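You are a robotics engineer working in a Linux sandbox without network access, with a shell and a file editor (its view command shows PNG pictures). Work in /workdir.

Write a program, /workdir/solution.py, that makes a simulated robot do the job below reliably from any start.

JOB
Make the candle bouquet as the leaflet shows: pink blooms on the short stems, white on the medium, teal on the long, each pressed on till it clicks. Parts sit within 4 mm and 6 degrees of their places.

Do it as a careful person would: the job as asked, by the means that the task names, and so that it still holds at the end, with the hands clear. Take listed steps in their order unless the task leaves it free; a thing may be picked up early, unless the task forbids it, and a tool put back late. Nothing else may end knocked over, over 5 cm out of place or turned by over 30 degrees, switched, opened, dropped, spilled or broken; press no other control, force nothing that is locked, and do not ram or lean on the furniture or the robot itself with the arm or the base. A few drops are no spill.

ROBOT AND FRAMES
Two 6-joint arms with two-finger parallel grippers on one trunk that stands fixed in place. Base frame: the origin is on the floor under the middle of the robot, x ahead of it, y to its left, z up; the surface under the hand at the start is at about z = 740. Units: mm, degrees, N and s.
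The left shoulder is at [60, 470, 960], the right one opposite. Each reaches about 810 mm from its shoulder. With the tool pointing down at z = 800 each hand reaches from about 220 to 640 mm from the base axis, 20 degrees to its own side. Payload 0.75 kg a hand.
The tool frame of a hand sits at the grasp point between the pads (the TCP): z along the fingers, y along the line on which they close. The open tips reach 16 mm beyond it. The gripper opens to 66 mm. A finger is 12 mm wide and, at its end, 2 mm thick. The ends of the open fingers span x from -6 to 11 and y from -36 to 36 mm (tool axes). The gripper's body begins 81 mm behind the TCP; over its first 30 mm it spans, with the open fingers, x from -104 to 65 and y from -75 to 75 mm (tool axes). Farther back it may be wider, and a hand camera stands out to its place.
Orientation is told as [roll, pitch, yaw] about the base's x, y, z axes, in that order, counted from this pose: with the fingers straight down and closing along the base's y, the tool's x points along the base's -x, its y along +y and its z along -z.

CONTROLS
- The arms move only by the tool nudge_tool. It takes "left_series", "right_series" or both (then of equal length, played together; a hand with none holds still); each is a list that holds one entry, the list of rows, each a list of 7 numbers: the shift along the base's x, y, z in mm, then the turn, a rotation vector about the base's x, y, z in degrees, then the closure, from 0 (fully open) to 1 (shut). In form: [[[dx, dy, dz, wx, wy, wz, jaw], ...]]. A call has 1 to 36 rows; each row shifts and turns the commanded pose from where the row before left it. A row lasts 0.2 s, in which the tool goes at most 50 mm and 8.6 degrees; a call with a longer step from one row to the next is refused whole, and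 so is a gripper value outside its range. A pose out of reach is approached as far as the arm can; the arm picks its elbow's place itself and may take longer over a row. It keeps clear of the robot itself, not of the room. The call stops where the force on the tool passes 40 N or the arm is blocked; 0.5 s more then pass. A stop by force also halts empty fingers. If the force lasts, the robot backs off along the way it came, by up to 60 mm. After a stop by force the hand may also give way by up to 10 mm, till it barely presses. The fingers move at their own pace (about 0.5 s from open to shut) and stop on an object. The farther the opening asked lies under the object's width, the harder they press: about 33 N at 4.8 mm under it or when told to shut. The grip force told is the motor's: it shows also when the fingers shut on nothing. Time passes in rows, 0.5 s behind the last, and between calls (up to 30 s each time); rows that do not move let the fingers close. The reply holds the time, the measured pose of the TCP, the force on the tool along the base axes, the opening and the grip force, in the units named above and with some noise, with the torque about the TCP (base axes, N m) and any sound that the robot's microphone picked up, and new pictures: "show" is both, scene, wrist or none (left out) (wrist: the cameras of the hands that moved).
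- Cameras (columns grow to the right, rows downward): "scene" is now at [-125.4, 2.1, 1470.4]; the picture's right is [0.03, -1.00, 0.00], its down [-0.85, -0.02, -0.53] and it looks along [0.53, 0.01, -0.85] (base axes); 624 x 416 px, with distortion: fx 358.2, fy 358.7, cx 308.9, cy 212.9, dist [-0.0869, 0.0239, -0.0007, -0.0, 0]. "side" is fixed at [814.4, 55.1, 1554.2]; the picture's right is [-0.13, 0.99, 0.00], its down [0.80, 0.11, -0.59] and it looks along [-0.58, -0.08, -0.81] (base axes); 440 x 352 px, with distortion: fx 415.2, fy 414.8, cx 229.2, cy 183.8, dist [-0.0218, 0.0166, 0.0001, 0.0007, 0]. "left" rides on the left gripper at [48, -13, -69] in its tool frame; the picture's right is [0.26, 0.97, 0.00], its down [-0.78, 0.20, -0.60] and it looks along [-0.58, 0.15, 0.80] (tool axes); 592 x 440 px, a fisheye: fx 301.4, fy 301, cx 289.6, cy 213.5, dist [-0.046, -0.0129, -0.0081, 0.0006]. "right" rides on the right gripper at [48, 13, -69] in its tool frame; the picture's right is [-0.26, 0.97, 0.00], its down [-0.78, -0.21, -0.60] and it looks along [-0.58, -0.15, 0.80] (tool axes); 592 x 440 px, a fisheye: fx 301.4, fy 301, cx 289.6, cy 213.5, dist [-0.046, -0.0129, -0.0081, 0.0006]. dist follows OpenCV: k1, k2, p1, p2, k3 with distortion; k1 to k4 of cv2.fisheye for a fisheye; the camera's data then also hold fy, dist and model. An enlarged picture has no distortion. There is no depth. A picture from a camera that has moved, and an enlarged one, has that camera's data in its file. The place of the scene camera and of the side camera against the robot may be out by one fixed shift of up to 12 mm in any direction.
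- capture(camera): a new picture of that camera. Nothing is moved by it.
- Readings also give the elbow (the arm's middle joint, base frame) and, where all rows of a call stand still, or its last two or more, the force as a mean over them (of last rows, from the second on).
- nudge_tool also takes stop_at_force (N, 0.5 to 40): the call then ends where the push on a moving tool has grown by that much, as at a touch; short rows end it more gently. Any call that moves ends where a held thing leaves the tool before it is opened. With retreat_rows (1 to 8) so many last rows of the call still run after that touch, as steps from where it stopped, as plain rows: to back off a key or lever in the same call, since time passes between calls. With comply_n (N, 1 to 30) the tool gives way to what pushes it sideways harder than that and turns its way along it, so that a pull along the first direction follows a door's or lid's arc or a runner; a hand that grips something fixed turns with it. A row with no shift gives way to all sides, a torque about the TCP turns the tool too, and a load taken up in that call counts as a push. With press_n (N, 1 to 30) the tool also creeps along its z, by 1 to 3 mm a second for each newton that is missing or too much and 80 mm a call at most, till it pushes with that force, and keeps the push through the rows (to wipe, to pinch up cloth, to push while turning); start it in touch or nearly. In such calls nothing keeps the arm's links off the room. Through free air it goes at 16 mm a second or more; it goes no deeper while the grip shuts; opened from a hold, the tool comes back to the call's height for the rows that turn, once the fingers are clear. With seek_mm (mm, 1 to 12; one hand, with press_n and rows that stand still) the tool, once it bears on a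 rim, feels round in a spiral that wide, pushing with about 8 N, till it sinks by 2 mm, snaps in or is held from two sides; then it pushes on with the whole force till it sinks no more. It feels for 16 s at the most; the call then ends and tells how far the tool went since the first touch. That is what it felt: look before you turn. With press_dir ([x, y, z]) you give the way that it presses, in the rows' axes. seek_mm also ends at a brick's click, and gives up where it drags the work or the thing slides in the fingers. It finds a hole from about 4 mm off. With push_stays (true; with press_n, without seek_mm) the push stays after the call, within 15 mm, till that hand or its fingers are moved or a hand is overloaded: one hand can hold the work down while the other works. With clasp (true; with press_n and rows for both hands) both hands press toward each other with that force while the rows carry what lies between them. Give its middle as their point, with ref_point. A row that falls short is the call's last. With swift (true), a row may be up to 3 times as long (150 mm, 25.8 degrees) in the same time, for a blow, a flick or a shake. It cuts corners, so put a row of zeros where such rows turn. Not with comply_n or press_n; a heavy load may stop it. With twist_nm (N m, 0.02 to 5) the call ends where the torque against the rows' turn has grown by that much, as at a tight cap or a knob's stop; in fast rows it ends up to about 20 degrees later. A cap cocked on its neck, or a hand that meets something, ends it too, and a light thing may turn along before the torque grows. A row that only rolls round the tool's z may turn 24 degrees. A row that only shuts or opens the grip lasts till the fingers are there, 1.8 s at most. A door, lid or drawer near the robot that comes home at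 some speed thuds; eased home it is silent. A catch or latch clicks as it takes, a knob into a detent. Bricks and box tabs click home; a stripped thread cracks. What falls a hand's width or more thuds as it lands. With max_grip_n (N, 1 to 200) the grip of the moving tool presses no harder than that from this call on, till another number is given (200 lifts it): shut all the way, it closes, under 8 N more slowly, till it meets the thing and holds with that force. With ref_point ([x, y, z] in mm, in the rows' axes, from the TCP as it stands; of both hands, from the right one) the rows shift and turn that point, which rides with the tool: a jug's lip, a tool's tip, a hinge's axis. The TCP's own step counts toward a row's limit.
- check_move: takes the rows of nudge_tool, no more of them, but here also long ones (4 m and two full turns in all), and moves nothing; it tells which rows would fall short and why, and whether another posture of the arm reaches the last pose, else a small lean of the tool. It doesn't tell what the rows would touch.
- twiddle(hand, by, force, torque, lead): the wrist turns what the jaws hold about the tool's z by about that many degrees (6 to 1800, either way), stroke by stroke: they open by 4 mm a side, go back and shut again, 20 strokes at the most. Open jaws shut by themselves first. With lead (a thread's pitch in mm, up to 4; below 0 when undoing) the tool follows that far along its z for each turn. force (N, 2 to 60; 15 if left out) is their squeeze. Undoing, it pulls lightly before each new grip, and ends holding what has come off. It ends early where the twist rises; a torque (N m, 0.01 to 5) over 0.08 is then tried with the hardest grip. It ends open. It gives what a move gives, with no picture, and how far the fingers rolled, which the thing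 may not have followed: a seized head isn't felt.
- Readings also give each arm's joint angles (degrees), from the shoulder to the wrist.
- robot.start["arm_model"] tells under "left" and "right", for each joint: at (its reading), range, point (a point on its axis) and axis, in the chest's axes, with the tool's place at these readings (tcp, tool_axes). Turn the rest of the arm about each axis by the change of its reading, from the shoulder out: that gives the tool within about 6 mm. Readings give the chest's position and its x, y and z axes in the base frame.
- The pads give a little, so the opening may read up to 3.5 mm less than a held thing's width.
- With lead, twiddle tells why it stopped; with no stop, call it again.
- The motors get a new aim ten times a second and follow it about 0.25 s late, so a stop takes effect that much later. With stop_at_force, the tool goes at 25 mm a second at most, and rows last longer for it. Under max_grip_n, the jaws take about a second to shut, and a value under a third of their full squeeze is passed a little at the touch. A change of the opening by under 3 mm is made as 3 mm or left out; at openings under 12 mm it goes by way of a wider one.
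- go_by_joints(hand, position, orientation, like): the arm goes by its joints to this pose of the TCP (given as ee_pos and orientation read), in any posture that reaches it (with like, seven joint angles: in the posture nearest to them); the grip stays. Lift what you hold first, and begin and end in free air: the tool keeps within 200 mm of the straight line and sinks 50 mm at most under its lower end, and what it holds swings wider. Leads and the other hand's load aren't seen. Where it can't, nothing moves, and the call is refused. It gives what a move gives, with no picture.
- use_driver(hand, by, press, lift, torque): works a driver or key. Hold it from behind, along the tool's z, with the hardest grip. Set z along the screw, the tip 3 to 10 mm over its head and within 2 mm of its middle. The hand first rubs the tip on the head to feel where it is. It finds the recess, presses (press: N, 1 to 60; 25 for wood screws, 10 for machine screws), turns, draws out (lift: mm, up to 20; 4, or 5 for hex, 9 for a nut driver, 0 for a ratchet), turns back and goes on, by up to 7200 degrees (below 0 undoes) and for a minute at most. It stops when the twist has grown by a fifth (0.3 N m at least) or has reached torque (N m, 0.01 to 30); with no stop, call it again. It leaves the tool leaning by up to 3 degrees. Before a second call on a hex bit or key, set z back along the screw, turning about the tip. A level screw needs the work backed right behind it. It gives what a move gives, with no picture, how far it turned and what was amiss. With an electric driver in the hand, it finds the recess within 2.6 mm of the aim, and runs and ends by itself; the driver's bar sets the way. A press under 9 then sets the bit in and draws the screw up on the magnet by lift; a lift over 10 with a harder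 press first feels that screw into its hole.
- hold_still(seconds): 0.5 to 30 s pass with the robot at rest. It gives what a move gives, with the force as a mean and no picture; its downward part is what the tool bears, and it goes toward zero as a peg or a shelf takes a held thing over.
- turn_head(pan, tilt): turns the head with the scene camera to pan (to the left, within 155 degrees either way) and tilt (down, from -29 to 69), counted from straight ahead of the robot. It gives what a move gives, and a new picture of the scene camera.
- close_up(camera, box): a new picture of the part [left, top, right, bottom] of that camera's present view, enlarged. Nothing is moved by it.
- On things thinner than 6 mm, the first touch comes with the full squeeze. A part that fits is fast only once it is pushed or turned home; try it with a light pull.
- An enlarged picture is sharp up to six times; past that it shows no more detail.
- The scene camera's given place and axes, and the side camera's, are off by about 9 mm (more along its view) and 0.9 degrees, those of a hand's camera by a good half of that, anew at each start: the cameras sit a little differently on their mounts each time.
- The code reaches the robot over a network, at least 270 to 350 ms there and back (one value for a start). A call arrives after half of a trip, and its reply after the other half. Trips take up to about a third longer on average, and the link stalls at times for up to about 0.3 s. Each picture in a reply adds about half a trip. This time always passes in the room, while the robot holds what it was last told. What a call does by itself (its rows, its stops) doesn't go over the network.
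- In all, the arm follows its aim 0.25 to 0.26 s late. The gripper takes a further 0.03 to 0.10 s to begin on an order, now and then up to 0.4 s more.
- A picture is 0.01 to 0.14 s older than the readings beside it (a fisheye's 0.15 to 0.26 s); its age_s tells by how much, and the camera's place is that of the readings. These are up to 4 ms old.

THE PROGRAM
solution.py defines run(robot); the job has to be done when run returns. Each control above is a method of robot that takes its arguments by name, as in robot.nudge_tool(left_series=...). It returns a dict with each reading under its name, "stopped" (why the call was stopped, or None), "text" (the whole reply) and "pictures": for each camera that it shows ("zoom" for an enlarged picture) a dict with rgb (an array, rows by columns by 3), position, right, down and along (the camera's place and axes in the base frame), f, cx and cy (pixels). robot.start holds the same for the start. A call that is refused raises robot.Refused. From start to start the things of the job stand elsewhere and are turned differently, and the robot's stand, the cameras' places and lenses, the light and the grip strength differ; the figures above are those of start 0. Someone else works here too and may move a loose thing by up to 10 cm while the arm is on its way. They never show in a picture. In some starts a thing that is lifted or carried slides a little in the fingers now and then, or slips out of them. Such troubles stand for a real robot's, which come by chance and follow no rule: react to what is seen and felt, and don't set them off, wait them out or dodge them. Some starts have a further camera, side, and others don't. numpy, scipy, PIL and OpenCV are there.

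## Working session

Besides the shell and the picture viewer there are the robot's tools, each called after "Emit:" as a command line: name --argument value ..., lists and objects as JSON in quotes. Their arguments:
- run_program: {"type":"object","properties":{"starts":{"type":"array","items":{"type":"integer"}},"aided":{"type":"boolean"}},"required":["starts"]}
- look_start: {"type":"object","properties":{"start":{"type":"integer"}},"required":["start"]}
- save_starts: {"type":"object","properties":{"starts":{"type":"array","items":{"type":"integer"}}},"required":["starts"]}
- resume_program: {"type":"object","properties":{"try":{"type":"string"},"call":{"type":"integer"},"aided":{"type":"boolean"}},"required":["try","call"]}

Start 0 reads:
time_s: 0.0
left_ee_pos: [346.5, 232.8, 1005.5]
left_orientation: [0.6, 0.6, -0.1]
left_force: [0.4, -0.2, 0.0]
left_torque: [-0.01, 0.0, 0.04]
left_grip_width: 65.9
left_gripper_force: 0.0
left_joint angles: [39.7, 3.9, 0.0, 95.8, 0.0, 81.3, 39.4]
left_elbow: [120.9, 418.9, 1255.2]
right_ee_pos: [334.9, -109.5, 974.3]
right_orientation: [-0.6, 0.5, 0.3]
right_force: [-0.1, 0.3, 0.1]
right_torque: [-0.01, 0.01, 0.0]
right_grip_width: 65.9
right_gripper_force: 0.0
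right_joint angles: [52.7, 20.2, 0.0, 78.7, 0.0, 81.9, 52.4]
right_elbow: [156.9, -343.1, 1221.0]
chest position: [-0.1, 0.0, 960.1]
chest axes: [[1.0, 0.0004, 0.0], [-0.0004, 1.0, 0.0], [0.0, 0.0, 1.0]]
head pan, tilt: [1.5, 58.3]
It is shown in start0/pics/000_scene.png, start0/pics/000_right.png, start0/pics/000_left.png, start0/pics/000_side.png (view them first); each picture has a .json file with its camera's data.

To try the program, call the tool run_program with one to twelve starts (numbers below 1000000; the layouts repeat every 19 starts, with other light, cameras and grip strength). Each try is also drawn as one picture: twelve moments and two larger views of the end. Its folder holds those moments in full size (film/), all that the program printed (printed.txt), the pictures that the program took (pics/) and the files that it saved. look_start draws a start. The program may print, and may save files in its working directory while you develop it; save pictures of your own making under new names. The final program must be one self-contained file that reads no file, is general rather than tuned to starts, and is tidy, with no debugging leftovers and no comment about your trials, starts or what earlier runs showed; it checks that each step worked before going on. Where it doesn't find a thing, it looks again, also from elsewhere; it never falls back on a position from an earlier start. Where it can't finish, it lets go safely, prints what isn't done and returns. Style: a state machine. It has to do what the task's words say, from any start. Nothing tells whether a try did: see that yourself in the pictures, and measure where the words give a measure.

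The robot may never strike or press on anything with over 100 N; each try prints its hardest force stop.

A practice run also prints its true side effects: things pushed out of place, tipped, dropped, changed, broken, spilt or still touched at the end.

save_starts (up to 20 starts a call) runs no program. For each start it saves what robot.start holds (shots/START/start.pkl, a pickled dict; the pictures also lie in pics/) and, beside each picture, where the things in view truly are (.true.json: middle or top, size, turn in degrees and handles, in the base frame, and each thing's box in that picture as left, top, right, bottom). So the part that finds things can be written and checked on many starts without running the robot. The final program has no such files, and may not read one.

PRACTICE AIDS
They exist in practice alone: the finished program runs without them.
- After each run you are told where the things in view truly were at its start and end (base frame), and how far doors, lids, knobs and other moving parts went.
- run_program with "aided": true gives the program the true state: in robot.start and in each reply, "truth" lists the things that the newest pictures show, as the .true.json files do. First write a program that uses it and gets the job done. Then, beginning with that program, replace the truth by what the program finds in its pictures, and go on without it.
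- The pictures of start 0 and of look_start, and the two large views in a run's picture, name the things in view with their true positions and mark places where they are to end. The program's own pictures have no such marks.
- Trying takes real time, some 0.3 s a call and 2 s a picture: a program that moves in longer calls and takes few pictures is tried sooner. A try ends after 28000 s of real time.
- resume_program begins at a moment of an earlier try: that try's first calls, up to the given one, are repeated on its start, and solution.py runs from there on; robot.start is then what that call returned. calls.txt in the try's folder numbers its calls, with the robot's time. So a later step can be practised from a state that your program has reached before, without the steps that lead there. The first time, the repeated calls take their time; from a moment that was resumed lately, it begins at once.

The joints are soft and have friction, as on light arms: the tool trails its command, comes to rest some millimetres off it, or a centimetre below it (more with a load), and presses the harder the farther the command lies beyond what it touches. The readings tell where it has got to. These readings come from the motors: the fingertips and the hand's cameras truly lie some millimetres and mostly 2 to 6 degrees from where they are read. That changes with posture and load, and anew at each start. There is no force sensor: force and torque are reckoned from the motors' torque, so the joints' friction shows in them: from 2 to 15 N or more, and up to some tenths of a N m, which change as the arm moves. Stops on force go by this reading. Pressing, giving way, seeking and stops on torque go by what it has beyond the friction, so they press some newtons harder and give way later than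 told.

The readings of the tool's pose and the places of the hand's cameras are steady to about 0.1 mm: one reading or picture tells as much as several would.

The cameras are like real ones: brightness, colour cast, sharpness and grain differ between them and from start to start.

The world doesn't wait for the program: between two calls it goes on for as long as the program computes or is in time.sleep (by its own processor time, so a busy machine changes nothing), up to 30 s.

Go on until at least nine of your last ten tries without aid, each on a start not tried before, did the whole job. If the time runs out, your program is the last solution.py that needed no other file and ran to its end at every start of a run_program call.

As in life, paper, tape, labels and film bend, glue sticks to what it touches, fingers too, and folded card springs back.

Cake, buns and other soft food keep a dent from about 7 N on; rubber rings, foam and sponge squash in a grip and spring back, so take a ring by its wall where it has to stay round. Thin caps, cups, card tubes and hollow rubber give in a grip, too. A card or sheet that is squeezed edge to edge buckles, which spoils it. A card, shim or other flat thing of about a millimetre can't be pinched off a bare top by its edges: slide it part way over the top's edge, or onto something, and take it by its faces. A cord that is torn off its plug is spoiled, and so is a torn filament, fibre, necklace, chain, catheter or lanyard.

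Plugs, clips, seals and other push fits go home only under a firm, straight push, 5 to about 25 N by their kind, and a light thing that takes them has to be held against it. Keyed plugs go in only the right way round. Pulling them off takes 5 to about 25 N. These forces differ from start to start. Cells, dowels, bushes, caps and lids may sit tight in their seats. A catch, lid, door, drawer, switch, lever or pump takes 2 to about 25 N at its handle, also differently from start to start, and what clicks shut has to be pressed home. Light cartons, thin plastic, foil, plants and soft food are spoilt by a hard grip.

```bash
cd /workdir; ls -laR . | head -60; cat start0/pics/*.json; nproc; free -g; python3 -V; pip list 2>/dev/null
```

```text
.:
total 16
drwxr-xr-x  4 agent agent 4096 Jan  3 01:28 .
drwxr-xr-x 22 root  root  4096 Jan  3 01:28 ..
drwxr-xr-x  2 agent agent 4096 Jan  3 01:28 pics
drwxr-xr-x  3 agent agent 4096 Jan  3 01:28 start0

./pics:
total 8
drwxr-xr-x 2 agent agent 4096 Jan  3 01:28 .
drwxr-xr-x 4 agent agent 4096 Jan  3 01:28 ..

./start0:
total 12
drwxr-xr-x 3 agent agent 4096 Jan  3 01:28 .
drwxr-xr-x 4 agent agent 4096 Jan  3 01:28 ..
drwxr-xr-x 2 agent agent 4096 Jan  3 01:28 pics

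./start0/pics:
total 1208
drwxr-xr-x 2 agent agent   4096 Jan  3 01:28 .
drwxr-xr-x 3 agent agent   4096 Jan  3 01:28 ..
-rw-r--r-- 1 agent agent    273 Jan  1  1970 000_left.json
-rw-r--r-- 1 agent agent 307690 Jan  1  1970 000_left.png
-rw-r--r-- 1 agent agent    274 Jan  1  1970 000_right.json
-rw-r--r-- 1 agent agent 351774 Jan  1  1970 000_right.png
-rw-r--r-- 1 agent agent    271 Jan  1  1970 000_scene.json
-rw-r--r-- 1 agent agent 316719 Jan  1  1970 000_scene.png
-rw-r--r-- 1 agent agent    271 Jan  1  1970 000_side.json
-rw-r--r-- 1 agent agent 226185 Jan  1  1970 000_side.png
{"position": [299.4, 218.4, 1074.8], "right": [-0.2534, 0.9673, 0.0123], "down": [0.7831, 0.1976, 0.5897], "along": [0.5679, 0.1591, -0.8076], "f": 301.4, "cx": 289.6, "cy": 213.5, "fy": 301.0, "dist": [-0.046, -0.0129, -0.0081, 0.0006], "model": "fisheye", "age_s": 0.235}{"position": [286.6, -96.8, 1045.8], "right": [0.2514, 0.9678, -0.0142], "down": [0.782, -0.1944, 0.5921], "along": [0.5703, -0.1599, -0.8058], "f": 301.4, "cx": 289.6, "cy": 213.5, "fy": 301.0, "dist": [-0.046, -0.0129, -0.0081, 0.0006], "model": "fisheye", "age_s": 0.218}{"position": [-125.4, 2.1, 1470.4], "right": [0.0261, -0.9997, 0.0], "down": [-0.8507, -0.0222, -0.5252], "along": [0.5251, 0.0137, -0.851], "f": 358.2, "cx": 308.9, "cy": 212.9, "fy": 358.7, "dist": [-0.0869, 0.0239, -0.0007, -0.0, 0], "model": "radial", "age_s": 0.043}{"position": [814.4, 55.1, 1554.2], "right": [-0.1305, 0.9914, 0.0], "down": [0.801, 0.1055, -0.5893], "along": [-0.5842, -0.0769, -0.8079], "f": 415.2, "cx": 229.2, "cy": 183.8, "fy": 414.8, "dist": [-0.0218, 0.0166, 0.0001, 0.0007, 0], "model": "radial", "age_s": 0.04}2
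               total        used        free      shared  buff/cache   available
Mem:               3           0           3           0           0           3
Swap:              0           0           0
Python 3.13.15
```

View /workdir/start0/pics/000_scene.png

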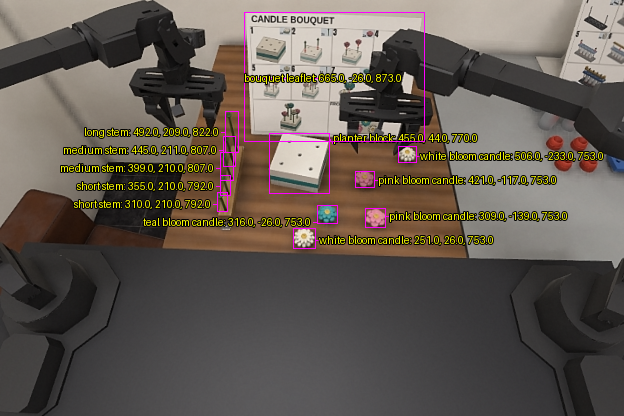

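View /workdir/start0/pics/000_right.png

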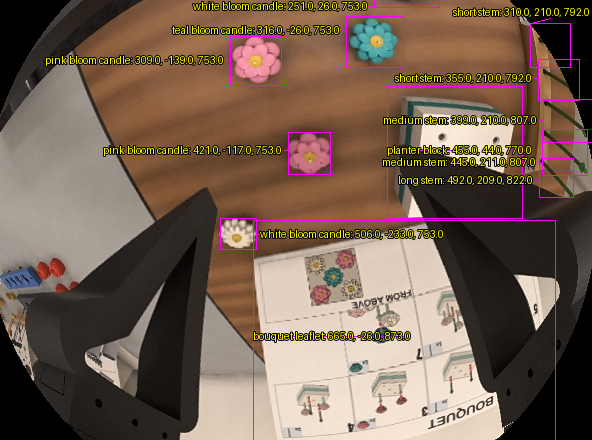

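View /workdir/start0/pics/000_left.png

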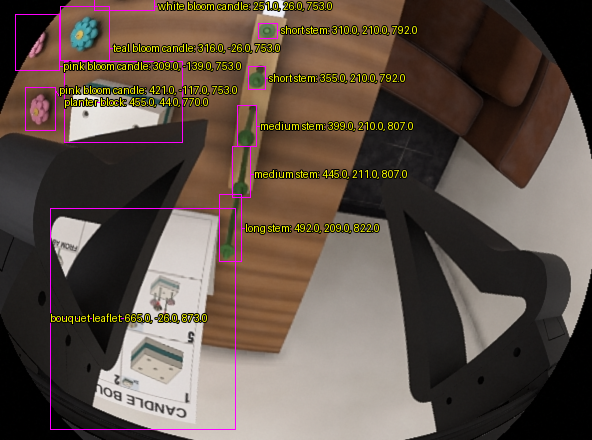

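View /workdir/start0/pics/000_side.png

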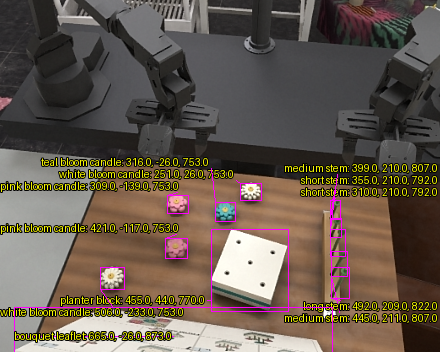

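Emit:
save_starts --starts '[0,1,2,3,4,5,6,7,8,9,10,11,12,13,14,15,16,17,18]'

```text
shots/0: start.pkl, pics/000_scene.true.json, pics/000_right.true.json, pics/000_left.true.json, pics/000_side.true.json
shots/1: start.pkl, pics/000_scene.true.json, pics/000_right.true.json, pics/000_left.true.json, pics/000_side.true.json
shots/2: start.pkl, pics/000_scene.true.json, pics/000_right.true.json, pics/000_left.true.json, pics/000_side.true.json
shots/3: start.pkl, pics/000_scene.true.json, pics/000_right.true.json, pics/000_left.true.json, pics/000_side.true.json
shots/4: start.pkl, pics/000_scene.true.json, pics/000_right.true.json, pics/000_left.true.json, pics/000_side.true.json
shots/5: start.pkl, pics/000_scene.true.json, pics/000_right.true.json, pics/000_left.true.json, pics/000_side.true.json
shots/6: start.pkl, pics/000_scene.true.json, pics/000_right.true.json, pics/000_left.true.json, pics/000_side.true.json
shots/7: start.pkl, pics/000_scene.true.json, pics/000_right.true.json, pics/000_left.true.json, pics/000_side.true.json
shots/8: start.pkl, pics/000_scene.true.json, pics/000_right.true.json, pics/000_left.true.json, pics/000_side.true.json
shots/9: start.pkl, pics/000_scene.true.json, pics/000_right.true.json, pics/000_left.true.json, pics/000_side.true.json
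shots/10: start.pkl, pics/000_scene.true.json, pics/000_right.true.json, pics/000_left.true.json, pics/000_side.true.json
shots/11: start.pkl, pics/000_scene.true.json, pics/000_right.true.json, pics/000_left.true.json, pics/000_side.true.json
shots/12: start.pkl, pics/000_scene.true.json, pics/000_right.true.json, pics/000_left.true.json, pics/000_side.true.json
shots/13: start.pkl, pics/000_scene.true.json, pics/000_right.true.json, pics/000_left.true.json, pics/000_side.true.json
shots/14: start.pkl, pics/000_scene.true.json, pics/000_right.true.json, pics/000_left.true.json, pics/000_side.true.json
shots/15: start.pkl, pics/000_scene.true.json, pics/000_right.true.json, pics/000_left.true.json, pics/000_side.true.json
shots/16: start.pkl, pics/000_scene.true.json, pics/000_right.true.json, pics/000_left.true.json, pics/000_side.true.json
shots/17: start.pkl, pics/000_scene.true.json, pics/000_right.true.json, pics/000_left.true.json, pics/000_side.true.json
shots/18: start.pkl, pics/000_scene.true.json, pics/000_right.true.json, pics/000_left.true.json, pics/000_side.true.json
```

```bash
cd /workdir; ls -R shots | head -40; cat shots/0/pics/*scene.true.json; python3 -c "
import numpy, scipy, cv2, PIL; print(numpy.__version__, scipy.__version__, cv2.__version__, PIL.__version__)
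import pickle; d=pickle.load(open('shots/0/start.pkl','rb'))
for k,v in d.items():
    if k!='pictures': print(k, repr(v)[:3000])
for k,v in d['pictures'].items(): print(k, {a:(b if a!='rgb' else b.shape) for a,b in v.items()})
"
```

```text
shots:
0
1
10
11
12
13
14
15
16
17
18
2
3
4
5
6
7
8
9

shots/0:
pics
start.pkl

shots/0/pics:
000_left.json
000_left.png
000_left.true.json
000_right.json
000_right.png
000_right.true.json
000_scene.json
000_scene.png
000_scene.true.json
000_side.json
000_side.png
000_side.true.json

shots/1:
{"time_s": 0.0, "things": [{"name": "planter block", "centre": [455.0, 44.0, 770.0], "size": [120.0, 120.0, 60.0], "yaw": 79.0, "tilt": 0, "foot_top_z": [740.0, 800.0], "box": [269, 133, 329, 193]}, {"name": "short stem", "centre": [310.0, 210.0, 792.0], "size": [14.0, 14.0, 94.0], "yaw": -90.0, "tilt": 0, "foot_top_z": [745.0, 839.0], "box": [217, 192, 227, 211]}, {"name": "short stem", "centre": [355.0, 210.0, 792.0], "size": [14.0, 14.0, 94.0], "yaw": -90.0, "tilt": 0, "foot_top_z": [745.0, 839.0], "box": [220, 175, 230, 195]}, {"name": "medium stem", "centre": [399.0, 210.0, 807.0], "size": [14.0, 14.0, 124.0], "yaw": -90.0, "tilt": 1, "foot_top_z": [745.0, 869.0], "box": [220, 152, 233, 180]}, {"name": "medium stem", "centre": [445.0, 211.0, 807.0], "size": [14.0, 14.0, 124.0], "yaw": -90.0, "tilt": 1, "foot_top_z": [745.0, 869.0], "box": [223, 136, 235, 166]}, {"name": "long stem", "centre": [492.0, 209.0, 822.0], "size": [14.0, 14.0, 154.0], "yaw": -90.0, "tilt": 1, "foot_top_z": [745.0, 899.0], "box": [225, 111, 238, 152]}, {"name": "pink bloom candle", "centre": [309.0, -139.0, 753.0], "size": [46.0, 46.0, 26.0], "yaw": 49.0, "tilt": 0, "foot_top_z": [740.0, 766.0], "box": [365, 208, 385, 227]}, {"name": "pink bloom candle", "centre":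 [421.0, -117.0, 753.0], "size": [46.0, 46.0, 26.0], "yaw": -10.0, "tilt": 0, "foot_top_z": [740.0, 766.0], "box": [355, 171, 374, 187]}, {"name": "white bloom candle", "centre": [251.0, 26.0, 753.0], "size": [46.0, 46.0, 26.0], "yaw": 3.0, "tilt": 0, "foot_top_z": [740.0, 766.0], "box": [293, 228, 315, 248]}, {"name": "white bloom candle", "centre": [506.0, -233.0, 753.0], "size": [46.0, 46.0, 26.0], "yaw": -73.0, "tilt": 0, "foot_top_z": [740.0, 766.0], "box": [398, 146, 416, 162]}, {"name": "teal bloom candle", "centre": [316.0, -26.0, 753.0], "size": [46.0, 46.0, 26.0], "yaw": 175.0, "tilt": 0, "foot_top_z": [740.0, 766.0], "box": [317, 205, 337, 223]}, {"name": "bouquet leaflet", "centre": [665.0, -26.0, 873.0], "size": [420.0, 193.0, 265.0], "yaw": -91.0, "tilt": 0, "foot_top_z": [740.0, 1005.0], "box": [244, 12, 424, 141]}]}2.3.5 1.16.1 4.12.0 12.3.0
stopped None
text 'time_s: 0.0\nleft_ee_pos: [346.5, 232.8, 1005.5]\nleft_orientation: [0.6, 0.6, -0.1]\nleft_force: [0.4, -0.2, 0.0]\nleft_torque: [-0.01, 0.0, 0.04]\nleft_grip_width: 65.9\nleft_gripper_force: 0.0\nleft_joint angles: [39.7, 3.9, 0.0, 95.8, 0.0, 81.3, 39.4]\nleft_elbow: [120.9, 418.9, 1255.2]\nright_ee_pos: [334.9, -109.5, 974.3]\nright_orientation: [-0.6, 0.5, 0.3]\nright_force: [-0.1, 0.3, 0.1]\nright_torque: [-0.01, 0.01, 0.0]\nright_grip_width: 65.9\nright_gripper_force: 0.0\nright_joint angles: [52.7, 20.2, 0.0, 78.7, 0.0, 81.9, 52.4]\nright_elbow: [156.9, -343.1, 1221.0]\nchest position: [-0.1, 0.0, 960.1]\nchest axes: [[1.0, 0.0004, 0.0], [-0.0004, 1.0, 0.0], [0.0, 0.0, 1.0]]\nhead pan, tilt: [1.5, 58.3]'
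time_s 0.0
left_ee_pos [346.5, 232.8, 1005.5]
left_orientation [0.6, 0.6, -0.1]
left_force [0.4, -0.2, 0.0]
left_torque [-0.01, 0.0, 0.04]
left_grip_width 65.9
left_gripper_force 0.0
left_joint angles [39.7, 3.9, 0.0, 95.8, 0.0, 81.3, 39.4]
left_elbow [120.9, 418.9, 1255.2]
right_ee_pos [334.9, -109.5, 974.3]
right_orientation [-0.6, 0.5, 0.3]
right_force [-0.1, 0.3, 0.1]
right_torque [-0.01, 0.01, 0.0]
right_grip_width 65.9
right_gripper_force 0.0
right_joint angles [52.7, 20.2, 0.0, 78.7, 0.0, 81.9, 52.4]
right_elbow [156.9, -343.1, 1221.0]
chest position [-0.1, 0.0, 960.1]
chest axes [[1.0, 0.0004, 0.0], [-0.0004, 1.0, 0.0], [0.0, 0.0, 1.0]]
head pan, tilt [1.5, 58.3]
arm_model {'left': {'at': [39.65, 3.85, 0.0, 95.76, -0.05, 81.31, 39.44], 'range': [[-175.0, 175.0], [-104.0, 70.0], [0.0, 0.0], [2.0, 178.0], [-175.0, 175.0], [-105.0, 126.0], [-175.0, 175.0]], 'point': [[60.0, 470.0, -48.1], [60.0, 470.0, 0.0], [60.0, 470.0, 0.0], [121.3, 419.2, 295.3], [273.1, 293.4, 261.9], [349.0, 230.5, 245.2], [347.7, 231.6, 140.5]], 'axis': [[0.0, 0.0, -1.0], [0.6382, 0.7699, 0.0], [0.0, 0.0, 0.0], [0.6382, 0.7699, 0.0], [-0.7591, 0.6292, 0.167], [0.6383, 0.7698, 0.0008], [0.0118, -0.0109, 0.9999]], 'slides': [False, False, False, False, False, False, False], 'tcp': [346.7, 232.6, 45.5], 'tool_axes': [[-0.9999, 0.003, 0.0111], [0.0031, 0.9999, 0.0108], [-0.011, 0.0109, -0.9999]]}, 'right': {'at': [52.68, 20.24, 0.0, 78.7, 0.05, 81.9, 52.36], 'range': [[-175.0, 175.0], [-104.0, 70.0], [0.0, 0.0], [2.0, 178.0], [-175.0, 175.0], [-105.0, 126.0], [-175.0, 175.0]], 'point': [[60.0, -470.0, -48.0], [60.0, -470.0, 0.0], [60.0, -470.0, 0.0], [156.8, -343.0, 260.9], [276.6, -185.9, 229.8], [336.5, -107.4, 214.2], [335.5, -108.5, 109.5]], 'axis': [[0.0, 0.0, 1.0], [-0.7952, 0.6063, 0.0], [0.0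, 0.0, 0.0], [-0.7952, 0.6063, 0.0], [0.5989, 0.7855, -0.1555], [-0.7951, 0.6064, 0.0008], [-0.0096, -0.0112, -0.9999]], 'slides': [False, False, False, False, False, False, False], 'tcp': [334.7, -109.6, 14.5], 'tool_axes': [[-1.0, -0.0045, 0.0088], [-0.0046, 0.9999, -0.0112], [-0.0088, -0.0112, -0.9999]]}}
scene {'position': array([-125.4,    2.1, 1470.4]), 'right': array([ 0.0261, -0.9997,  0.    ]), 'down': array([-0.8507, -0.0222, -0.5252]), 'along': array([ 0.5251,  0.0137, -0.851 ]), 'f': 358.2, 'cx': 308.9, 'cy': 212.9, 'fy': 358.7, 'dist': array([-0.0869,  0.0239, -0.0007, -0.    ,  0.    ]), 'model': 'radial', 'age_s': 0.043, 'rgb': (416, 624, 3)}
right {'position': array([ 286.6,  -96.8, 1045.8]), 'right': array([ 0.2514,  0.9678, -0.0142]), 'down': array([ 0.782 , -0.1944,  0.5921]), 'along': array([ 0.5703, -0.1599, -0.8058]), 'f': 301.4, 'cx': 289.6, 'cy': 213.5, 'fy': 301.0, 'dist': array([-0.046 , -0.0129, -0.0081,  0.0006]), 'model': 'fisheye', 'age_s': 0.218, 'rgb': (440, 592, 3)}
left {'position': array([ 299.4,  218.4, 1074.8]), 'right': array([-0.2534,  0.9673,  0.0123]), 'down': array([0.7831, 0.1976, 0.5897]), 'along': array([ 0.5679,  0.1591, -0.8076]), 'f': 301.4, 'cx': 289.6, 'cy': 213.5, 'fy': 301.0, 'dist': array([-0.046 , -0.0129, -0.0081,  0.0006]), 'model': 'fisheye', 'age_s': 0.235, 'rgb': (440, 592, 3)}
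side {'position': array([ 814.4,   55.1, 1554.2]), 'right': array([-0.1305,  0.9914,  0.    ]), 'down': array([ 0.801 ,  0.1055, -0.5893]), 'along': array([-0.5842, -0.0769, -0.8079]), 'f': 415.2, 'cx': 229.2, 'cy': 183.8, 'fy': 414.8, 'dist': array([-0.0218,  0.0166,  0.0001,  0.0007,  0.    ]), 'model': 'radial', 'age_s': 0.04, 'rgb': (352, 440, 3)}
```

```bash
cd /workdir; mkdir -p dev; cat > dev/montage.py <<'E'
import sys, cv2, numpy as np
def montage(files, out, cols=3, scale=1.0, crop=None, labels=None):
    ims=[]
    for i,f in enumerate(files):
        im=cv2.imread(f) if isinstance(f,str) else f.copy()
        if crop: im=im[crop[1]:crop[3],crop[0]:crop[2]]
        im=cv2.resize(im,None,fx=scale,fy=scale,interpolation=cv2.INTER_CUBIC if scale>1 else cv2.INTER_AREA)
        lab=labels[i] if labels else (f[-28:] if isinstance(f,str) else str(i))
        cv2.putText(im,lab,(3,13),0,0.45,(0,255,255),1)
        ims.append(im)
    h=max(i.shape[0] for i in ims); w=max(i.shape[1] for i in ims)
    rows=(len(ims)+cols-1)//cols
    M=np.zeros((rows*h,cols*w,3),np.uint8)
    for k,im in enumerate(ims):
        M[k//cols*h:k//cols*h+im.shape[0],k%cols*w:k%cols*w+im.shape[1]]=im
    cv2.imwrite(out,M)
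if __name__=='__main__':
    out=sys.argv[1]; cols=int(sys.argv[2]); scale=float(sys.argv[3])
    montage(sys.argv[4:],out,cols,scale)
E
python3 - <<'E'
import json,glob,pickle,sys
sys.path.insert(0,'dev')
from montage import montage
for s in range(19):
    th={}
    for f in glob.glob(f'shots/{s}/pics/*.true.json'):
        for t in json.load(open(f))['things']:
            th[(t['name'],tuple(t['centre']))]=t
    d=pickle.load(open(f'shots/{s}/start.pkl','rb'))
    print(s, d['left_ee_pos'], d['right_ee_pos'], d['head pan, tilt'], d['pictures']['scene']['position'], list(d['pictures']))
    print('   ', '; '.join(f"{k[0].replace(' candle','').replace(' bloom','').replace(' stem','')} {[int(c) for c in k[1]]}"+(f" y{t['yaw']:.0f} {t['size']}" if 'bl' in k[0].split()[-1] or 'leaf' in k[0] else '') for k,t in sorted(th.items())))
montage([f'shots/{s}/pics/000_scene.png' for s in range(19)],'dev/m.png',4,1.0,crop=(110,0,520,290))
E
```

```text
0 [346.5, 232.8, 1005.5] [334.9, -109.5, 974.3] [1.5, 58.3] [-125.4    2.1 1470.4] ['scene', 'right', 'left', 'side']
    bouquet leaflet [665, -26, 873] y-91 [420.0, 193.0, 265.0]; long [492, 209, 822]; medium [399, 210, 807]; medium [445, 211, 807]; pink [309, -139, 753]; pink [421, -117, 753]; planter block [455, 44, 770] y79 [120.0, 120.0, 60.0]; short [310, 210, 792]; short [355, 210, 792]; teal [316, -26, 753]; white [251, 26, 753]; white [506, -233, 753]
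1 [273.9, 90.1, 1053.7] [314.7, -159.8, 1030.1] [-16.6, 58.4] [-129.   -23.2 1470.3] ['scene', 'right', 'left', 'side']
    bouquet leaflet [708, -82, 873] y-74 [420.0, 193.0, 265.0]; long [492, 109, 822]; medium [399, 110, 807]; medium [446, 111, 807]; pink [288, 57, 753]; pink [316, -294, 753]; planter block [433, -36, 770] y-71 [120.0, 120.0, 60.0]; short [310, 110, 792]; short [355, 110, 792]; teal [338, -189, 753]; white [315, -380, 753]; white [492, -243, 753]
2 [260.9, 125.3, 1088.9] [266.7, -110.1, 1076.7] [3.7, 42.6] [-105.8    6.6 1495.7] ['scene', 'right', 'left', 'side']
    long [542, 159, 822]; medium [449, 160, 807]; medium [496, 161, 807]; pink [460, -272, 753]; pink [558, 10, 753]; planter block [443, -61, 770] y86 [120.0, 120.0, 60.0]; short [360, 160, 792]; short [405, 160, 792]; teal [313, -206, 753]; white [400, 49, 753]; white [576, -63, 753]
3 [263.4, 118.7, 1070.3] [361.3, -208.6, 1026.6] [0.4, 57.9] [-1.2480e+02  5.0000e-01  1.4711e+03] ['scene', 'right', 'left', 'side']
    bouquet leaflet [709, -76, 873] y-71 [420.0, 193.0, 265.0]; long [492, 159, 822]; medium [399, 160, 807]; medium [446, 161, 807]; pink [376, -94, 753]; pink [468, -281, 753]; planter block [452, 28, 770] y-105 [120.0, 120.0, 60.0]; short [310, 160, 792]; short [355, 160, 792]; teal [281, -114, 753]; white [263, -257, 753]; white [370, -170, 753]
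4 [367.3, 661.6, 997.7] [400.6, -257.7, 1026.7] [2.6, 54.6] [-120.2    3.9 1476. ] ['scene', 'right', 'left', 'side']
    long [592, 109, 822]; medium [499, 110, 807]; medium [546, 111, 807]; pink [340, -376, 753]; pink [538, -159, 753]; planter block [401, 23, 770] y-176 [120.0, 120.0, 60.0]; short [410, 110, 792]; short [455, 110, 792]; teal [348, -238, 753]; white [459, -225, 753]; white [574, 25, 753]
5 [352.0, 10.2, 972.1] [382.6, -324.3, 1002.5] [-28.7, 67.2] [-147.8  -32.5 1458.9] ['scene', 'right', 'left', 'side']
    bouquet leaflet [616, -95, 873] y-96 [420.0, 193.0, 265.0]; long [442, 109, 822]; medium [349, 110, 807]; medium [396, 111, 807]; pink [319, -175, 753]; pink [409, -210, 753]; planter block [383, -50, 770] y127 [120.0, 120.0, 60.0]; short [260, 110, 792]; short [305, 110, 792]; teal [233, -346, 753]; white [311, -376, 753]; white [329, -296, 753]
6 [340.8, 87.3, 972.6] [325.5, -134.7, 998.2] [5.0, 50.6] [-115.1    8.  1482.2] ['scene', 'right', 'left', 'side']
    bouquet leaflet [665, -59, 873] y-90 [420.0, 193.0, 265.0]; long [442, 109, 822]; medium [349, 110, 807]; medium [396, 111, 807]; pink [269, -193, 753]; pink [310, -293, 753]; planter block [360, -80, 770] y-90 [120.0, 120.0, 60.0]; short [260, 110, 792]; short [305, 110, 792]; teal [388, 29, 753]; white [405, -374, 753]; white [480, -72, 753]
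7 [374.8, 181.2, 997.2] [324.1, -139.3, 1027.0] [-13.4, 44.5] [-110.3  -23.  1492.4] ['scene', 'right', 'left', 'side']
    bouquet leaflet [742, 29, 873] y-86 [420.0, 193.0, 265.0]; long [542, 209, 822]; medium [449, 210, 807]; medium [496, 211, 807]; pink [293, -184, 753]; pink [508, -75, 753]; planter block [455, 58, 770] y6 [120.0, 120.0, 60.0]; short [360, 210, 792]; short [405, 210, 792]; teal [483, -267, 753]; white [355, -269, 753]; white [434, -159, 753]
8 [317.2, 272.9, 1095.6] [350.5, -37.3, 1017.9] [14.6, 59.9] [-130.4   19.9 1468.2] ['scene', 'right', 'left', 'side']
    bouquet leaflet [700, 92, 873] y-72 [420.0, 193.0, 265.0]; long [492, 259, 822]; medium [399, 260, 807]; medium [445, 261, 807]; pink [313, 182, 753]; pink [327, -131, 753]; planter block [422, 13, 770] y94 [120.0, 120.0, 60.0]; short [310, 260, 792]; short [355, 260, 792]; teal [288, 31, 753]; white [410, -223, 753]; white [448, 149, 753]
9 [394.0, 135.1, 973.9] [319.0, -150.8, 1027.0] [2.5, 58.0] [-124.9    3.5 1471. ] ['scene', 'right', 'left', 'side']
    bouquet leaflet [762, -23, 873] y-98 [420.0, 193.0, 265.0]; long [542, 159, 822]; medium [449, 160, 807]; medium [495, 161, 807]; pink [325, -294, 753]; pink [423, -210, 753]; planter block [403, -5, 770] y-7 [120.0, 120.0, 60.0]; short [360, 160, 792]; short [405, 160, 792]; teal [435, -303, 753]; white [558, -89, 753]; white [568, -181, 753]
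10 [360.5, 210.3, 1026.6] [286.0, -32.1, 1038.6] [-7.3, 63.0] [-133.2   -9.5 1464.1] ['scene', 'right', 'left', 'side']
    bouquet leaflet [651, 136, 873] y-82 [420.0, 193.0, 265.0]; long [442, 259, 822]; medium [349, 260, 807]; medium [395, 261, 807]; pink [218, 154, 753]; pink [264, 1, 753]; planter block [421, 66, 770] y-9 [120.0, 120.0, 60.0]; short [260, 260, 792]; short [305, 260, 792]; teal [411, -80, 753]; white [263, -131, 753]; white [373, -198, 753]
11 [386.1, 357.4, 1087.8] [342.8, -76.5, 973.8] [5.3, 54.0] [-119.6    8.1 1476.8] ['scene', 'right', 'left', 'side']
    bouquet leaflet [698, 136, 873] y-85 [420.0, 193.0, 265.0]; long [492, 259, 822]; medium [399, 260, 807]; medium [446, 261, 807]; pink [272, 119, 753]; pink [465, -46, 753]; planter block [393, 165, 770] y-88 [120.0, 120.0, 60.0]; short [310, 260, 792]; short [355, 260, 792]; teal [500, -220, 753]; white [296, 4, 753]; white [351, -90, 753]
12 [394.5, 302.2, 1064.1] [339.8, -92.6, 1039.6] [-2.2, 61.2] [-129.8   -3.  1466.5] ['scene', 'right', 'left', 'side']
    bouquet leaflet [685, 130, 873] y-85 [420.0, 193.0, 265.0]; long [492, 259, 822]; medium [399, 260, 807]; medium [446, 261, 807]; pink [284, -44, 753]; pink [396, -155, 753]; planter block [403, 30, 770] y-88 [120.0, 120.0, 60.0]; short [310, 260, 792]; short [355, 260, 792]; teal [513, -110, 753]; white [315, -117, 753]; white [388, 163, 753]
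13 [345.0, 73.9, 1030.5] [363.7, -336.4, 1030.5] [-15.2, 49.5] [-116.7  -24.5 1483.9] ['scene', 'right', 'left', 'side']
    long [542, 109, 822]; medium [449, 110, 807]; medium [496, 111, 807]; pink [356, -279, 753]; pink [551, -267, 753]; planter block [495, -103, 770] y26 [120.0, 120.0, 60.0]; short [360, 110, 792]; short [405, 110, 792]; teal [451, -371, 753]; white [322, -387, 753]; white [475, -273, 753]
14 [323.7, 141.9, 1060.9] [311.7, -165.9, 1088.7] [-7.9, 57.1] [-124.5  -11.5 1472.1] ['scene', 'right', 'left', 'side']
    bouquet leaflet [687, 17, 873] y-80 [420.0, 193.0, 265.0]; long [492, 159, 822]; medium [399, 160, 807]; medium [446, 161, 807]; pink [446, -122, 753]; pink [461, 62, 753]; planter block [312, -85, 770] y-46 [120.0, 120.0, 60.0]; short [310, 160, 792]; short [355, 160, 792]; teal [405, -219, 753]; white [296, -248, 753]; white [618, -259, 753]
15 [347.0, 689.8, 971.6] [347.7, -231.5, 1035.4] [7.3, 39.8] [-103.6   13.1 1500.7] ['scene', 'right', 'left', 'side']
    long [592, 109, 822]; medium [499, 111, 807]; medium [546, 112, 807]; pink [370, -10, 753]; pink [624, -223, 753]; planter block [548, -65, 770] y-24 [120.0, 120.0, 60.0]; short [410, 110, 792]; short [455, 110, 792]; teal [508, -285, 753]; white [419, -126, 753]; white [422, -251, 753]
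16 [345.0, 71.3, 1010.0] [396.5, -324.1, 1053.3] [-19.7, 62.5] [-136.2  -25.3 1464.8] ['scene', 'right', 'left', 'side']
    bouquet leaflet [675, -87, 873] y-100 [420.0, 193.0, 265.0]; long [492, 59, 822]; medium [399, 60, 807]; medium [446, 61, 807]; pink [486, -419, 753]; pink [496, -289, 753]; planter block [289, -103, 770] y77 [120.0, 120.0, 60.0]; short [310, 60, 792]; short [355, 60, 792]; teal [438, -9, 753]; white [306, -363, 753]; white [352, -270, 753]
17 [406.1, 236.3, 1008.2] [277.3, -78.7, 1050.9] [-10.9, 62.1] [-132.7  -14.4 1465.2] ['scene', 'right', 'left', 'side']
    bouquet leaflet [757, 62, 873] y-80 [420.0, 193.0, 265.0]; long [542, 209, 822]; medium [449, 210, 807]; medium [496, 211, 807]; pink [562, 33, 753]; pink [593, -271, 753]; planter block [420, -9, 770] y6 [120.0, 120.0, 60.0]; short [360, 210, 792]; short [405, 210, 792]; teal [403, -255, 753]; white [311, 140, 753]; white [366, -158, 753]
18 [261.5, 122.4, 1075.4] [342.0, -84.5, 1013.6] [5.5, 55.6] [-121.9    8.1 1474.4] ['scene', 'right', 'left', 'side']
    bouquet leaflet [655, 5, 873] y-89 [420.0, 193.0, 265.0]; long [492, 159, 822]; medium [399, 160, 807]; medium [445, 161, 807]; pink [271, 49, 753]; pink [439, -317, 753]; planter block [449, 43, 770] y159 [120.0, 120.0, 60.0]; short [310, 160, 792]; short [355, 160, 792]; teal [321, -149, 753]; white [268, -51, 753]; white [292, -250, 753]
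```

View /workdir/dev/m.png

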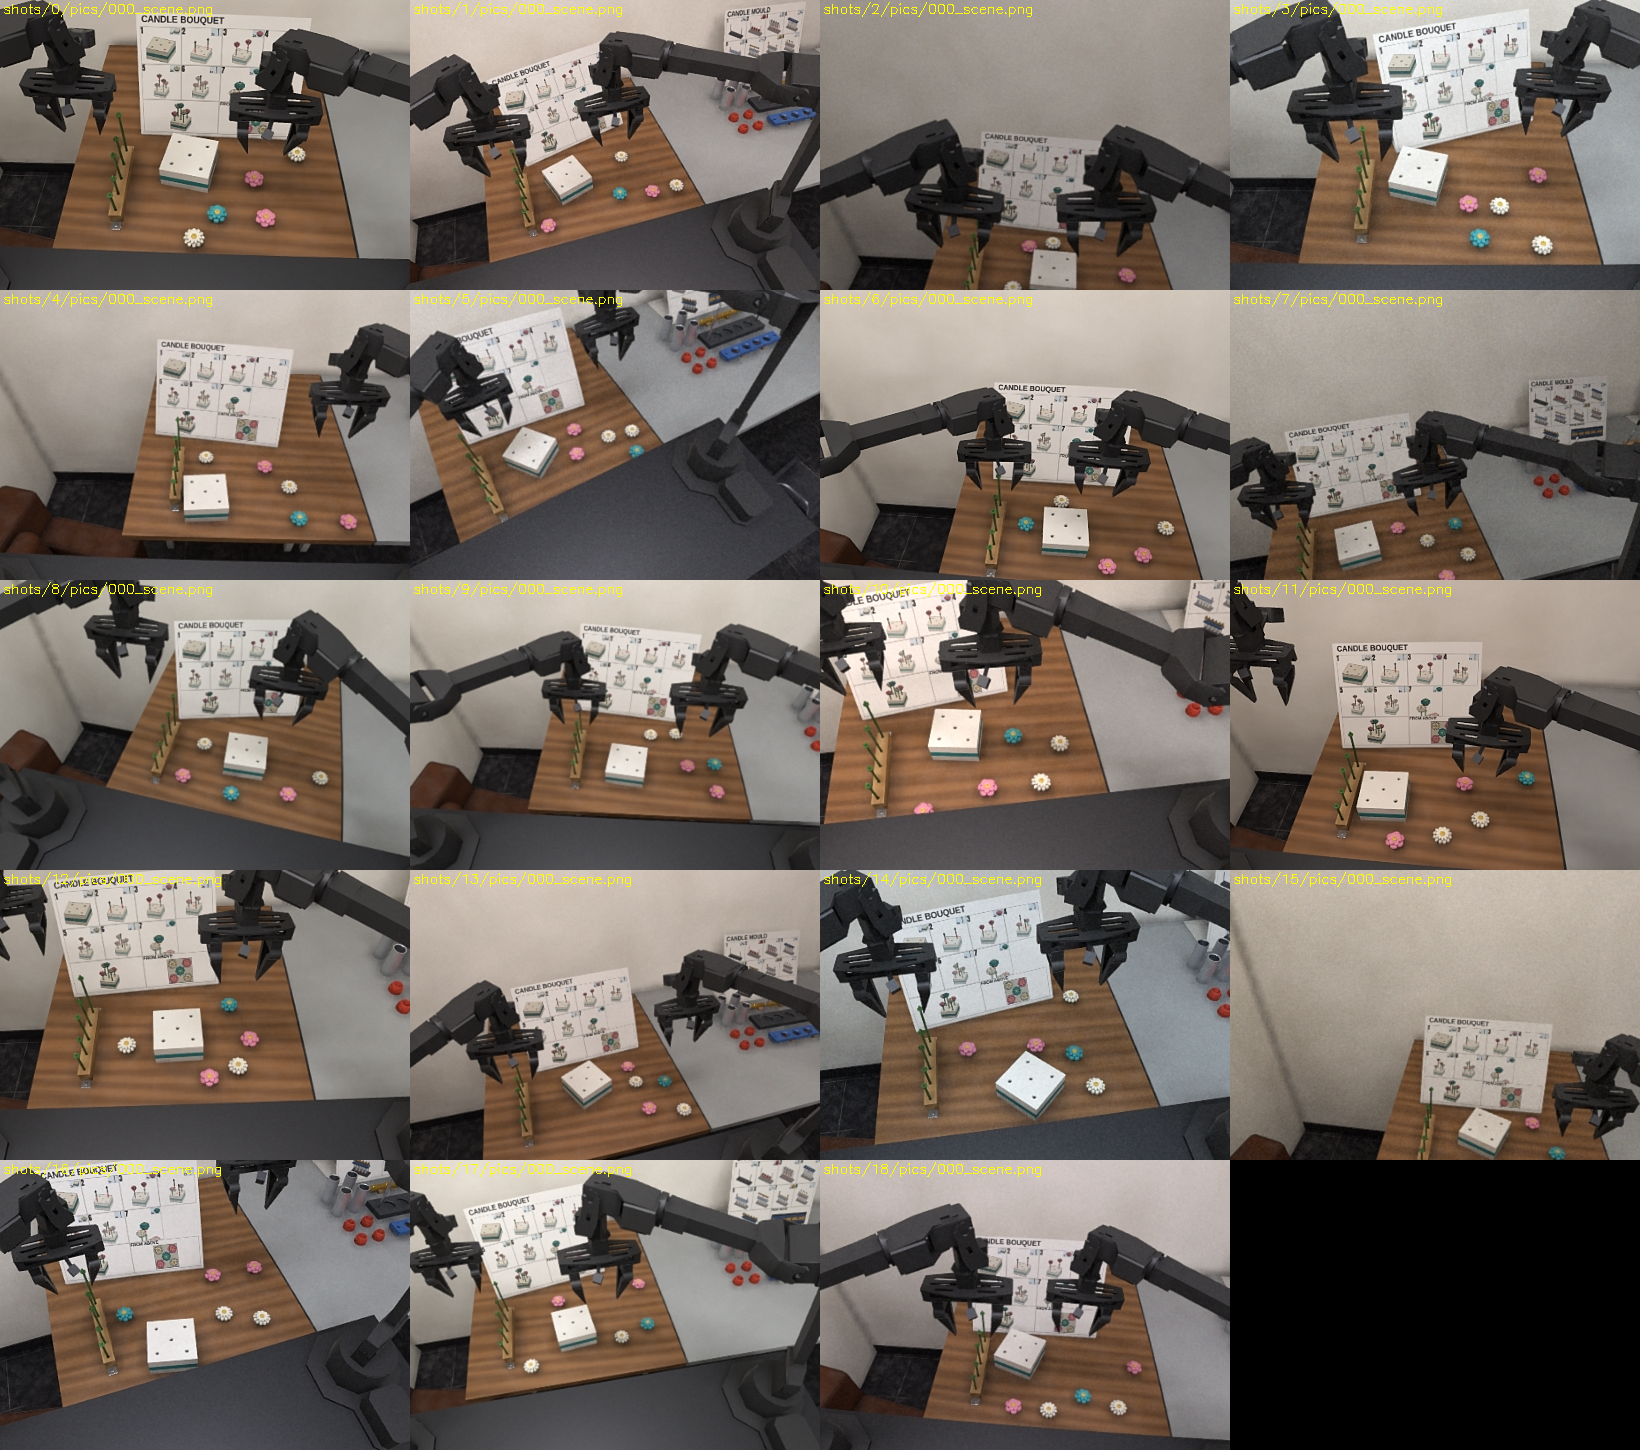

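```bash
cd /workdir; cat > solution.py <<'E'
import numpy as np
def run(robot):
    for box in ([260,45,410,160],[265,50,340,100],[330,55,405,105],[262,88,337,138],[325,92,400,142],[262,115,337,165],[320,115,395,165],[265,120,365,230],[285,175,345,230],[380,190,440,240],[355,165,415,215]):
        r=robot.close_up(camera='scene',box=box)
        p=r['pictures']['zoom']
        print(box,{k:(v if k!='rgb' else v.shape) for k,v in p.items()})
    print(r['text'])
    print([k for k in r])
    print(dir(robot))
E
```

```text
(no output)
```

Emit:
run_program --starts '[4]'

```text
start 4: the program ran to its end; ended at 6 s after 11 calls; force stops 0; side effects: none; picture: runs/002_start4/film.png
truly, at the start (base frame, mm): planter block middle [401.0, 23.0, 770.0], turned -176.0 degrees; short stem middle [410.0, 110.0, 792.0], turned -90.0 degrees; short stem middle [455.0, 110.0, 792.0], turned -90.0 degrees; medium stem middle [499.0, 110.0, 807.0], turned -90.0 degrees; medium stem middle [546.0, 111.0, 807.0], turned -90.0 degrees; long stem middle [592.0, 109.0, 822.0], turned -90.0 degrees; pink bloom candle middle [340.0, -376.0, 753.0], turned 100.0 degrees; pink bloom candle middle [538.0, -159.0, 753.0], turned -121.0 degrees; white bloom candle middle [459.0, -225.0, 753.0], turned -50.0 degrees; white bloom candle middle [574.0, 25.0, 753.0], turned -61.0 degrees; teal bloom candle middle [348.0, -238.0, 753.0], turned -147.0 degrees
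truly, at the end (base frame, mm): planter block middle [401.0, 23.0, 770.0], turned -176.0 degrees; short stem middle [410.0, 110.0, 792.0], turned -90.0 degrees; short stem middle [455.0, 110.0, 792.0], turned -90.0 degrees; medium stem middle [499.0, 110.0, 807.0], turned -90.0 degrees; medium stem middle [546.0, 111.0, 807.0], turned -90.0 degrees; long stem middle [592.0, 109.0, 822.0], turned -90.0 degrees; pink bloom candle middle [340.0, -376.0, 753.0], turned 100.0 degrees; pink bloom candle middle [538.0, -159.0, 753.0], turned -121.0 degrees; white bloom candle middle [459.0, -225.0, 753.0], turned -50.0 degrees; white bloom candle middle [574.0, 25.0, 753.0], turned -61.0 degrees; teal bloom candle middle [348.0, -238.0, 753.0], turned -147.0 degrees
. ]), 'right': array([ 0.0457, -0.999 ,  0.    ]), 'down': array([-0.8139, -0.0372, -0.5799]), 'along': array([ 0.5793,  0.0265, -0.8147]), 'f': 2489.1, 'cx': -122.9, 'cy': 980.7, 'age_s': 0.077, 'rgb': (414, 624, 3)}
[262, 115, 337, 165] {'position': array([-120.2,    3.9, 1476. ]), 'right': array([ 0.0457, -0.999 ,  0.    ]), 'down': array([-0.8139, -0.0372, -0.5799]), 'along': array([ 0.5793,  0.0265, -0.8147]), 'f': 2545.7, 'cx': 389.4, 'cy': 804.5, 'age_s': 0.078, 'rgb': (414, 624, 3)}
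[320, 115, 395, 165] {'position': array([-120.2,    3.9, 1476. ]), 'right': array([ 0.0457, -0.999 ,  0.    ]), 'down': array([-0.8139, -0.0372, -0.5799]), 'along': array([ 0.5793,  0.0265, -0.8147]), 'f': 2523.6, 'cx': -85.8, 'cy': 801.1, 'age_s': 0.088, 'rgb': (414, 624, 3)}
[265, 120, 365, 230] {'position': array([-120.2,    3.9, 1476. ]), 'right': array([ 0.0457, -0.999 ,  0.    ]), 'down': array([-0.8139, -0.0372, -0.5799]), 'along': array([ 0.5793,  0.0265, -0.8147]), 'f': 1165.7, 'cx': 288.8, 'cy': 349.7, 'age_s': 0.075, 'rgb': (414, 624, 3)}
[285, 175, 345, 230] {'position': array([-120.2,    3.9, 1476. ]), 'right': array([ 0.0457, -0.999 ,  0.    ]), 'down': array([-0.8139, -0.0372, -0.5799]), 'along': array([ 0.5793,  0.0265, -0.8147]), 'f': 2348.4, 'cx': 265.7, 'cy': 285.4, 'age_s': 0.088, 'rgb': (414, 624, 3)}
[380, 190, 440, 240] {'position': array([-120.2,    3.9, 1476. ]), 'right': array([ 0.0457, -0.999 ,  0.    ]), 'down': array([-0.8139, -0.0372, -0.5799]), 'along': array([ 0.5793,  0.0265, -0.8147]), 'f': 2545.7, 'cx': -522.0, 'cy': 189.1, 'age_s': 0.089, 'rgb': (414, 624, 3)}
[355, 165, 415, 215] {'position': array([-120.2,    3.9, 1476. ]), 'right': array([ 0.0457, -0.999 ,  0.    ]), 'down': array([-0.8139, -0.0372, -0.5799]), 'along': array([ 0.5793,  0.0265, -0.8147]), 'f': 2559.2, 'cx': -317.0, 'cy': 396.3, 'age_s': 0.075, 'rgb': (414, 624, 3)}
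8.19 times; it has an f, cx and cy of its own
['stopped', 'text', '8.19 times; it has an f, cx and cy of its own', 'pictures']
['Refused', '__class__', '__copy__', '__deepcopy__', '__delattr__', '__dict__', '__dir__', '__doc__', '__eq__', '__firstlineno__', '__format__', '__ge__', '__getattr__', '__getattribute__', '__getstate__', '__gt__', '__hash__', '__init__', '__init_subclass__', '__le__', '__lt__', '__module__', '__ne__', '__new__', '__reduce__', '__reduce_ex__', '__repr__', '__setattr__', '__sizeof__', '__static_attributes__', '__str__', '__subclasshook__', '__weakref__', '_answer', '_n', 'start']
```

```bash
cd /workdir; ls -R runs/002_start4 | head -60; cat runs/002_start4/calls.txt; python3 dev/montage.py dev/m.png 3 1 runs/002_start4/pics/*zoom.png
```

```text
runs/002_start4:
calls.txt
film
film.png
pics
printed.txt
solution.py

runs/002_start4/film:
00_0s.png
01_0s.png
02_0s.png
03_5s.png
04_5s.png
05_5s.png
06_5s.png
07_5s.png
08_5s.png
09_6s.png
10_6s.png
11_6s.png

runs/002_start4/pics:
000_left.json
000_left.png
000_right.json
000_right.png
000_scene.json
000_scene.png
000_side.json
000_side.png
001_zoom.json
001_zoom.png
002_zoom.json
002_zoom.png
003_zoom.json
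003_zoom.png
004_zoom.json
004_zoom.png
005_zoom.json
005_zoom.png
006_zoom.json
006_zoom.png
007_zoom.json
007_zoom.png
008_zoom.json
008_zoom.png
009_zoom.json
009_zoom.png
010_zoom.json
010_zoom.png
011_zoom.json
011_zoom.png
1 0.2 s close_up
2 0.8 s close_up
3 1.2 s close_up
4 1.7 s close_up
5 2.2 s close_up
6 2.7 s close_up
7 3.2 s close_up
8 3.7 s close_up
9 4.2 s close_up
10 4.8 s close_up
11 5.3 s close_up
```

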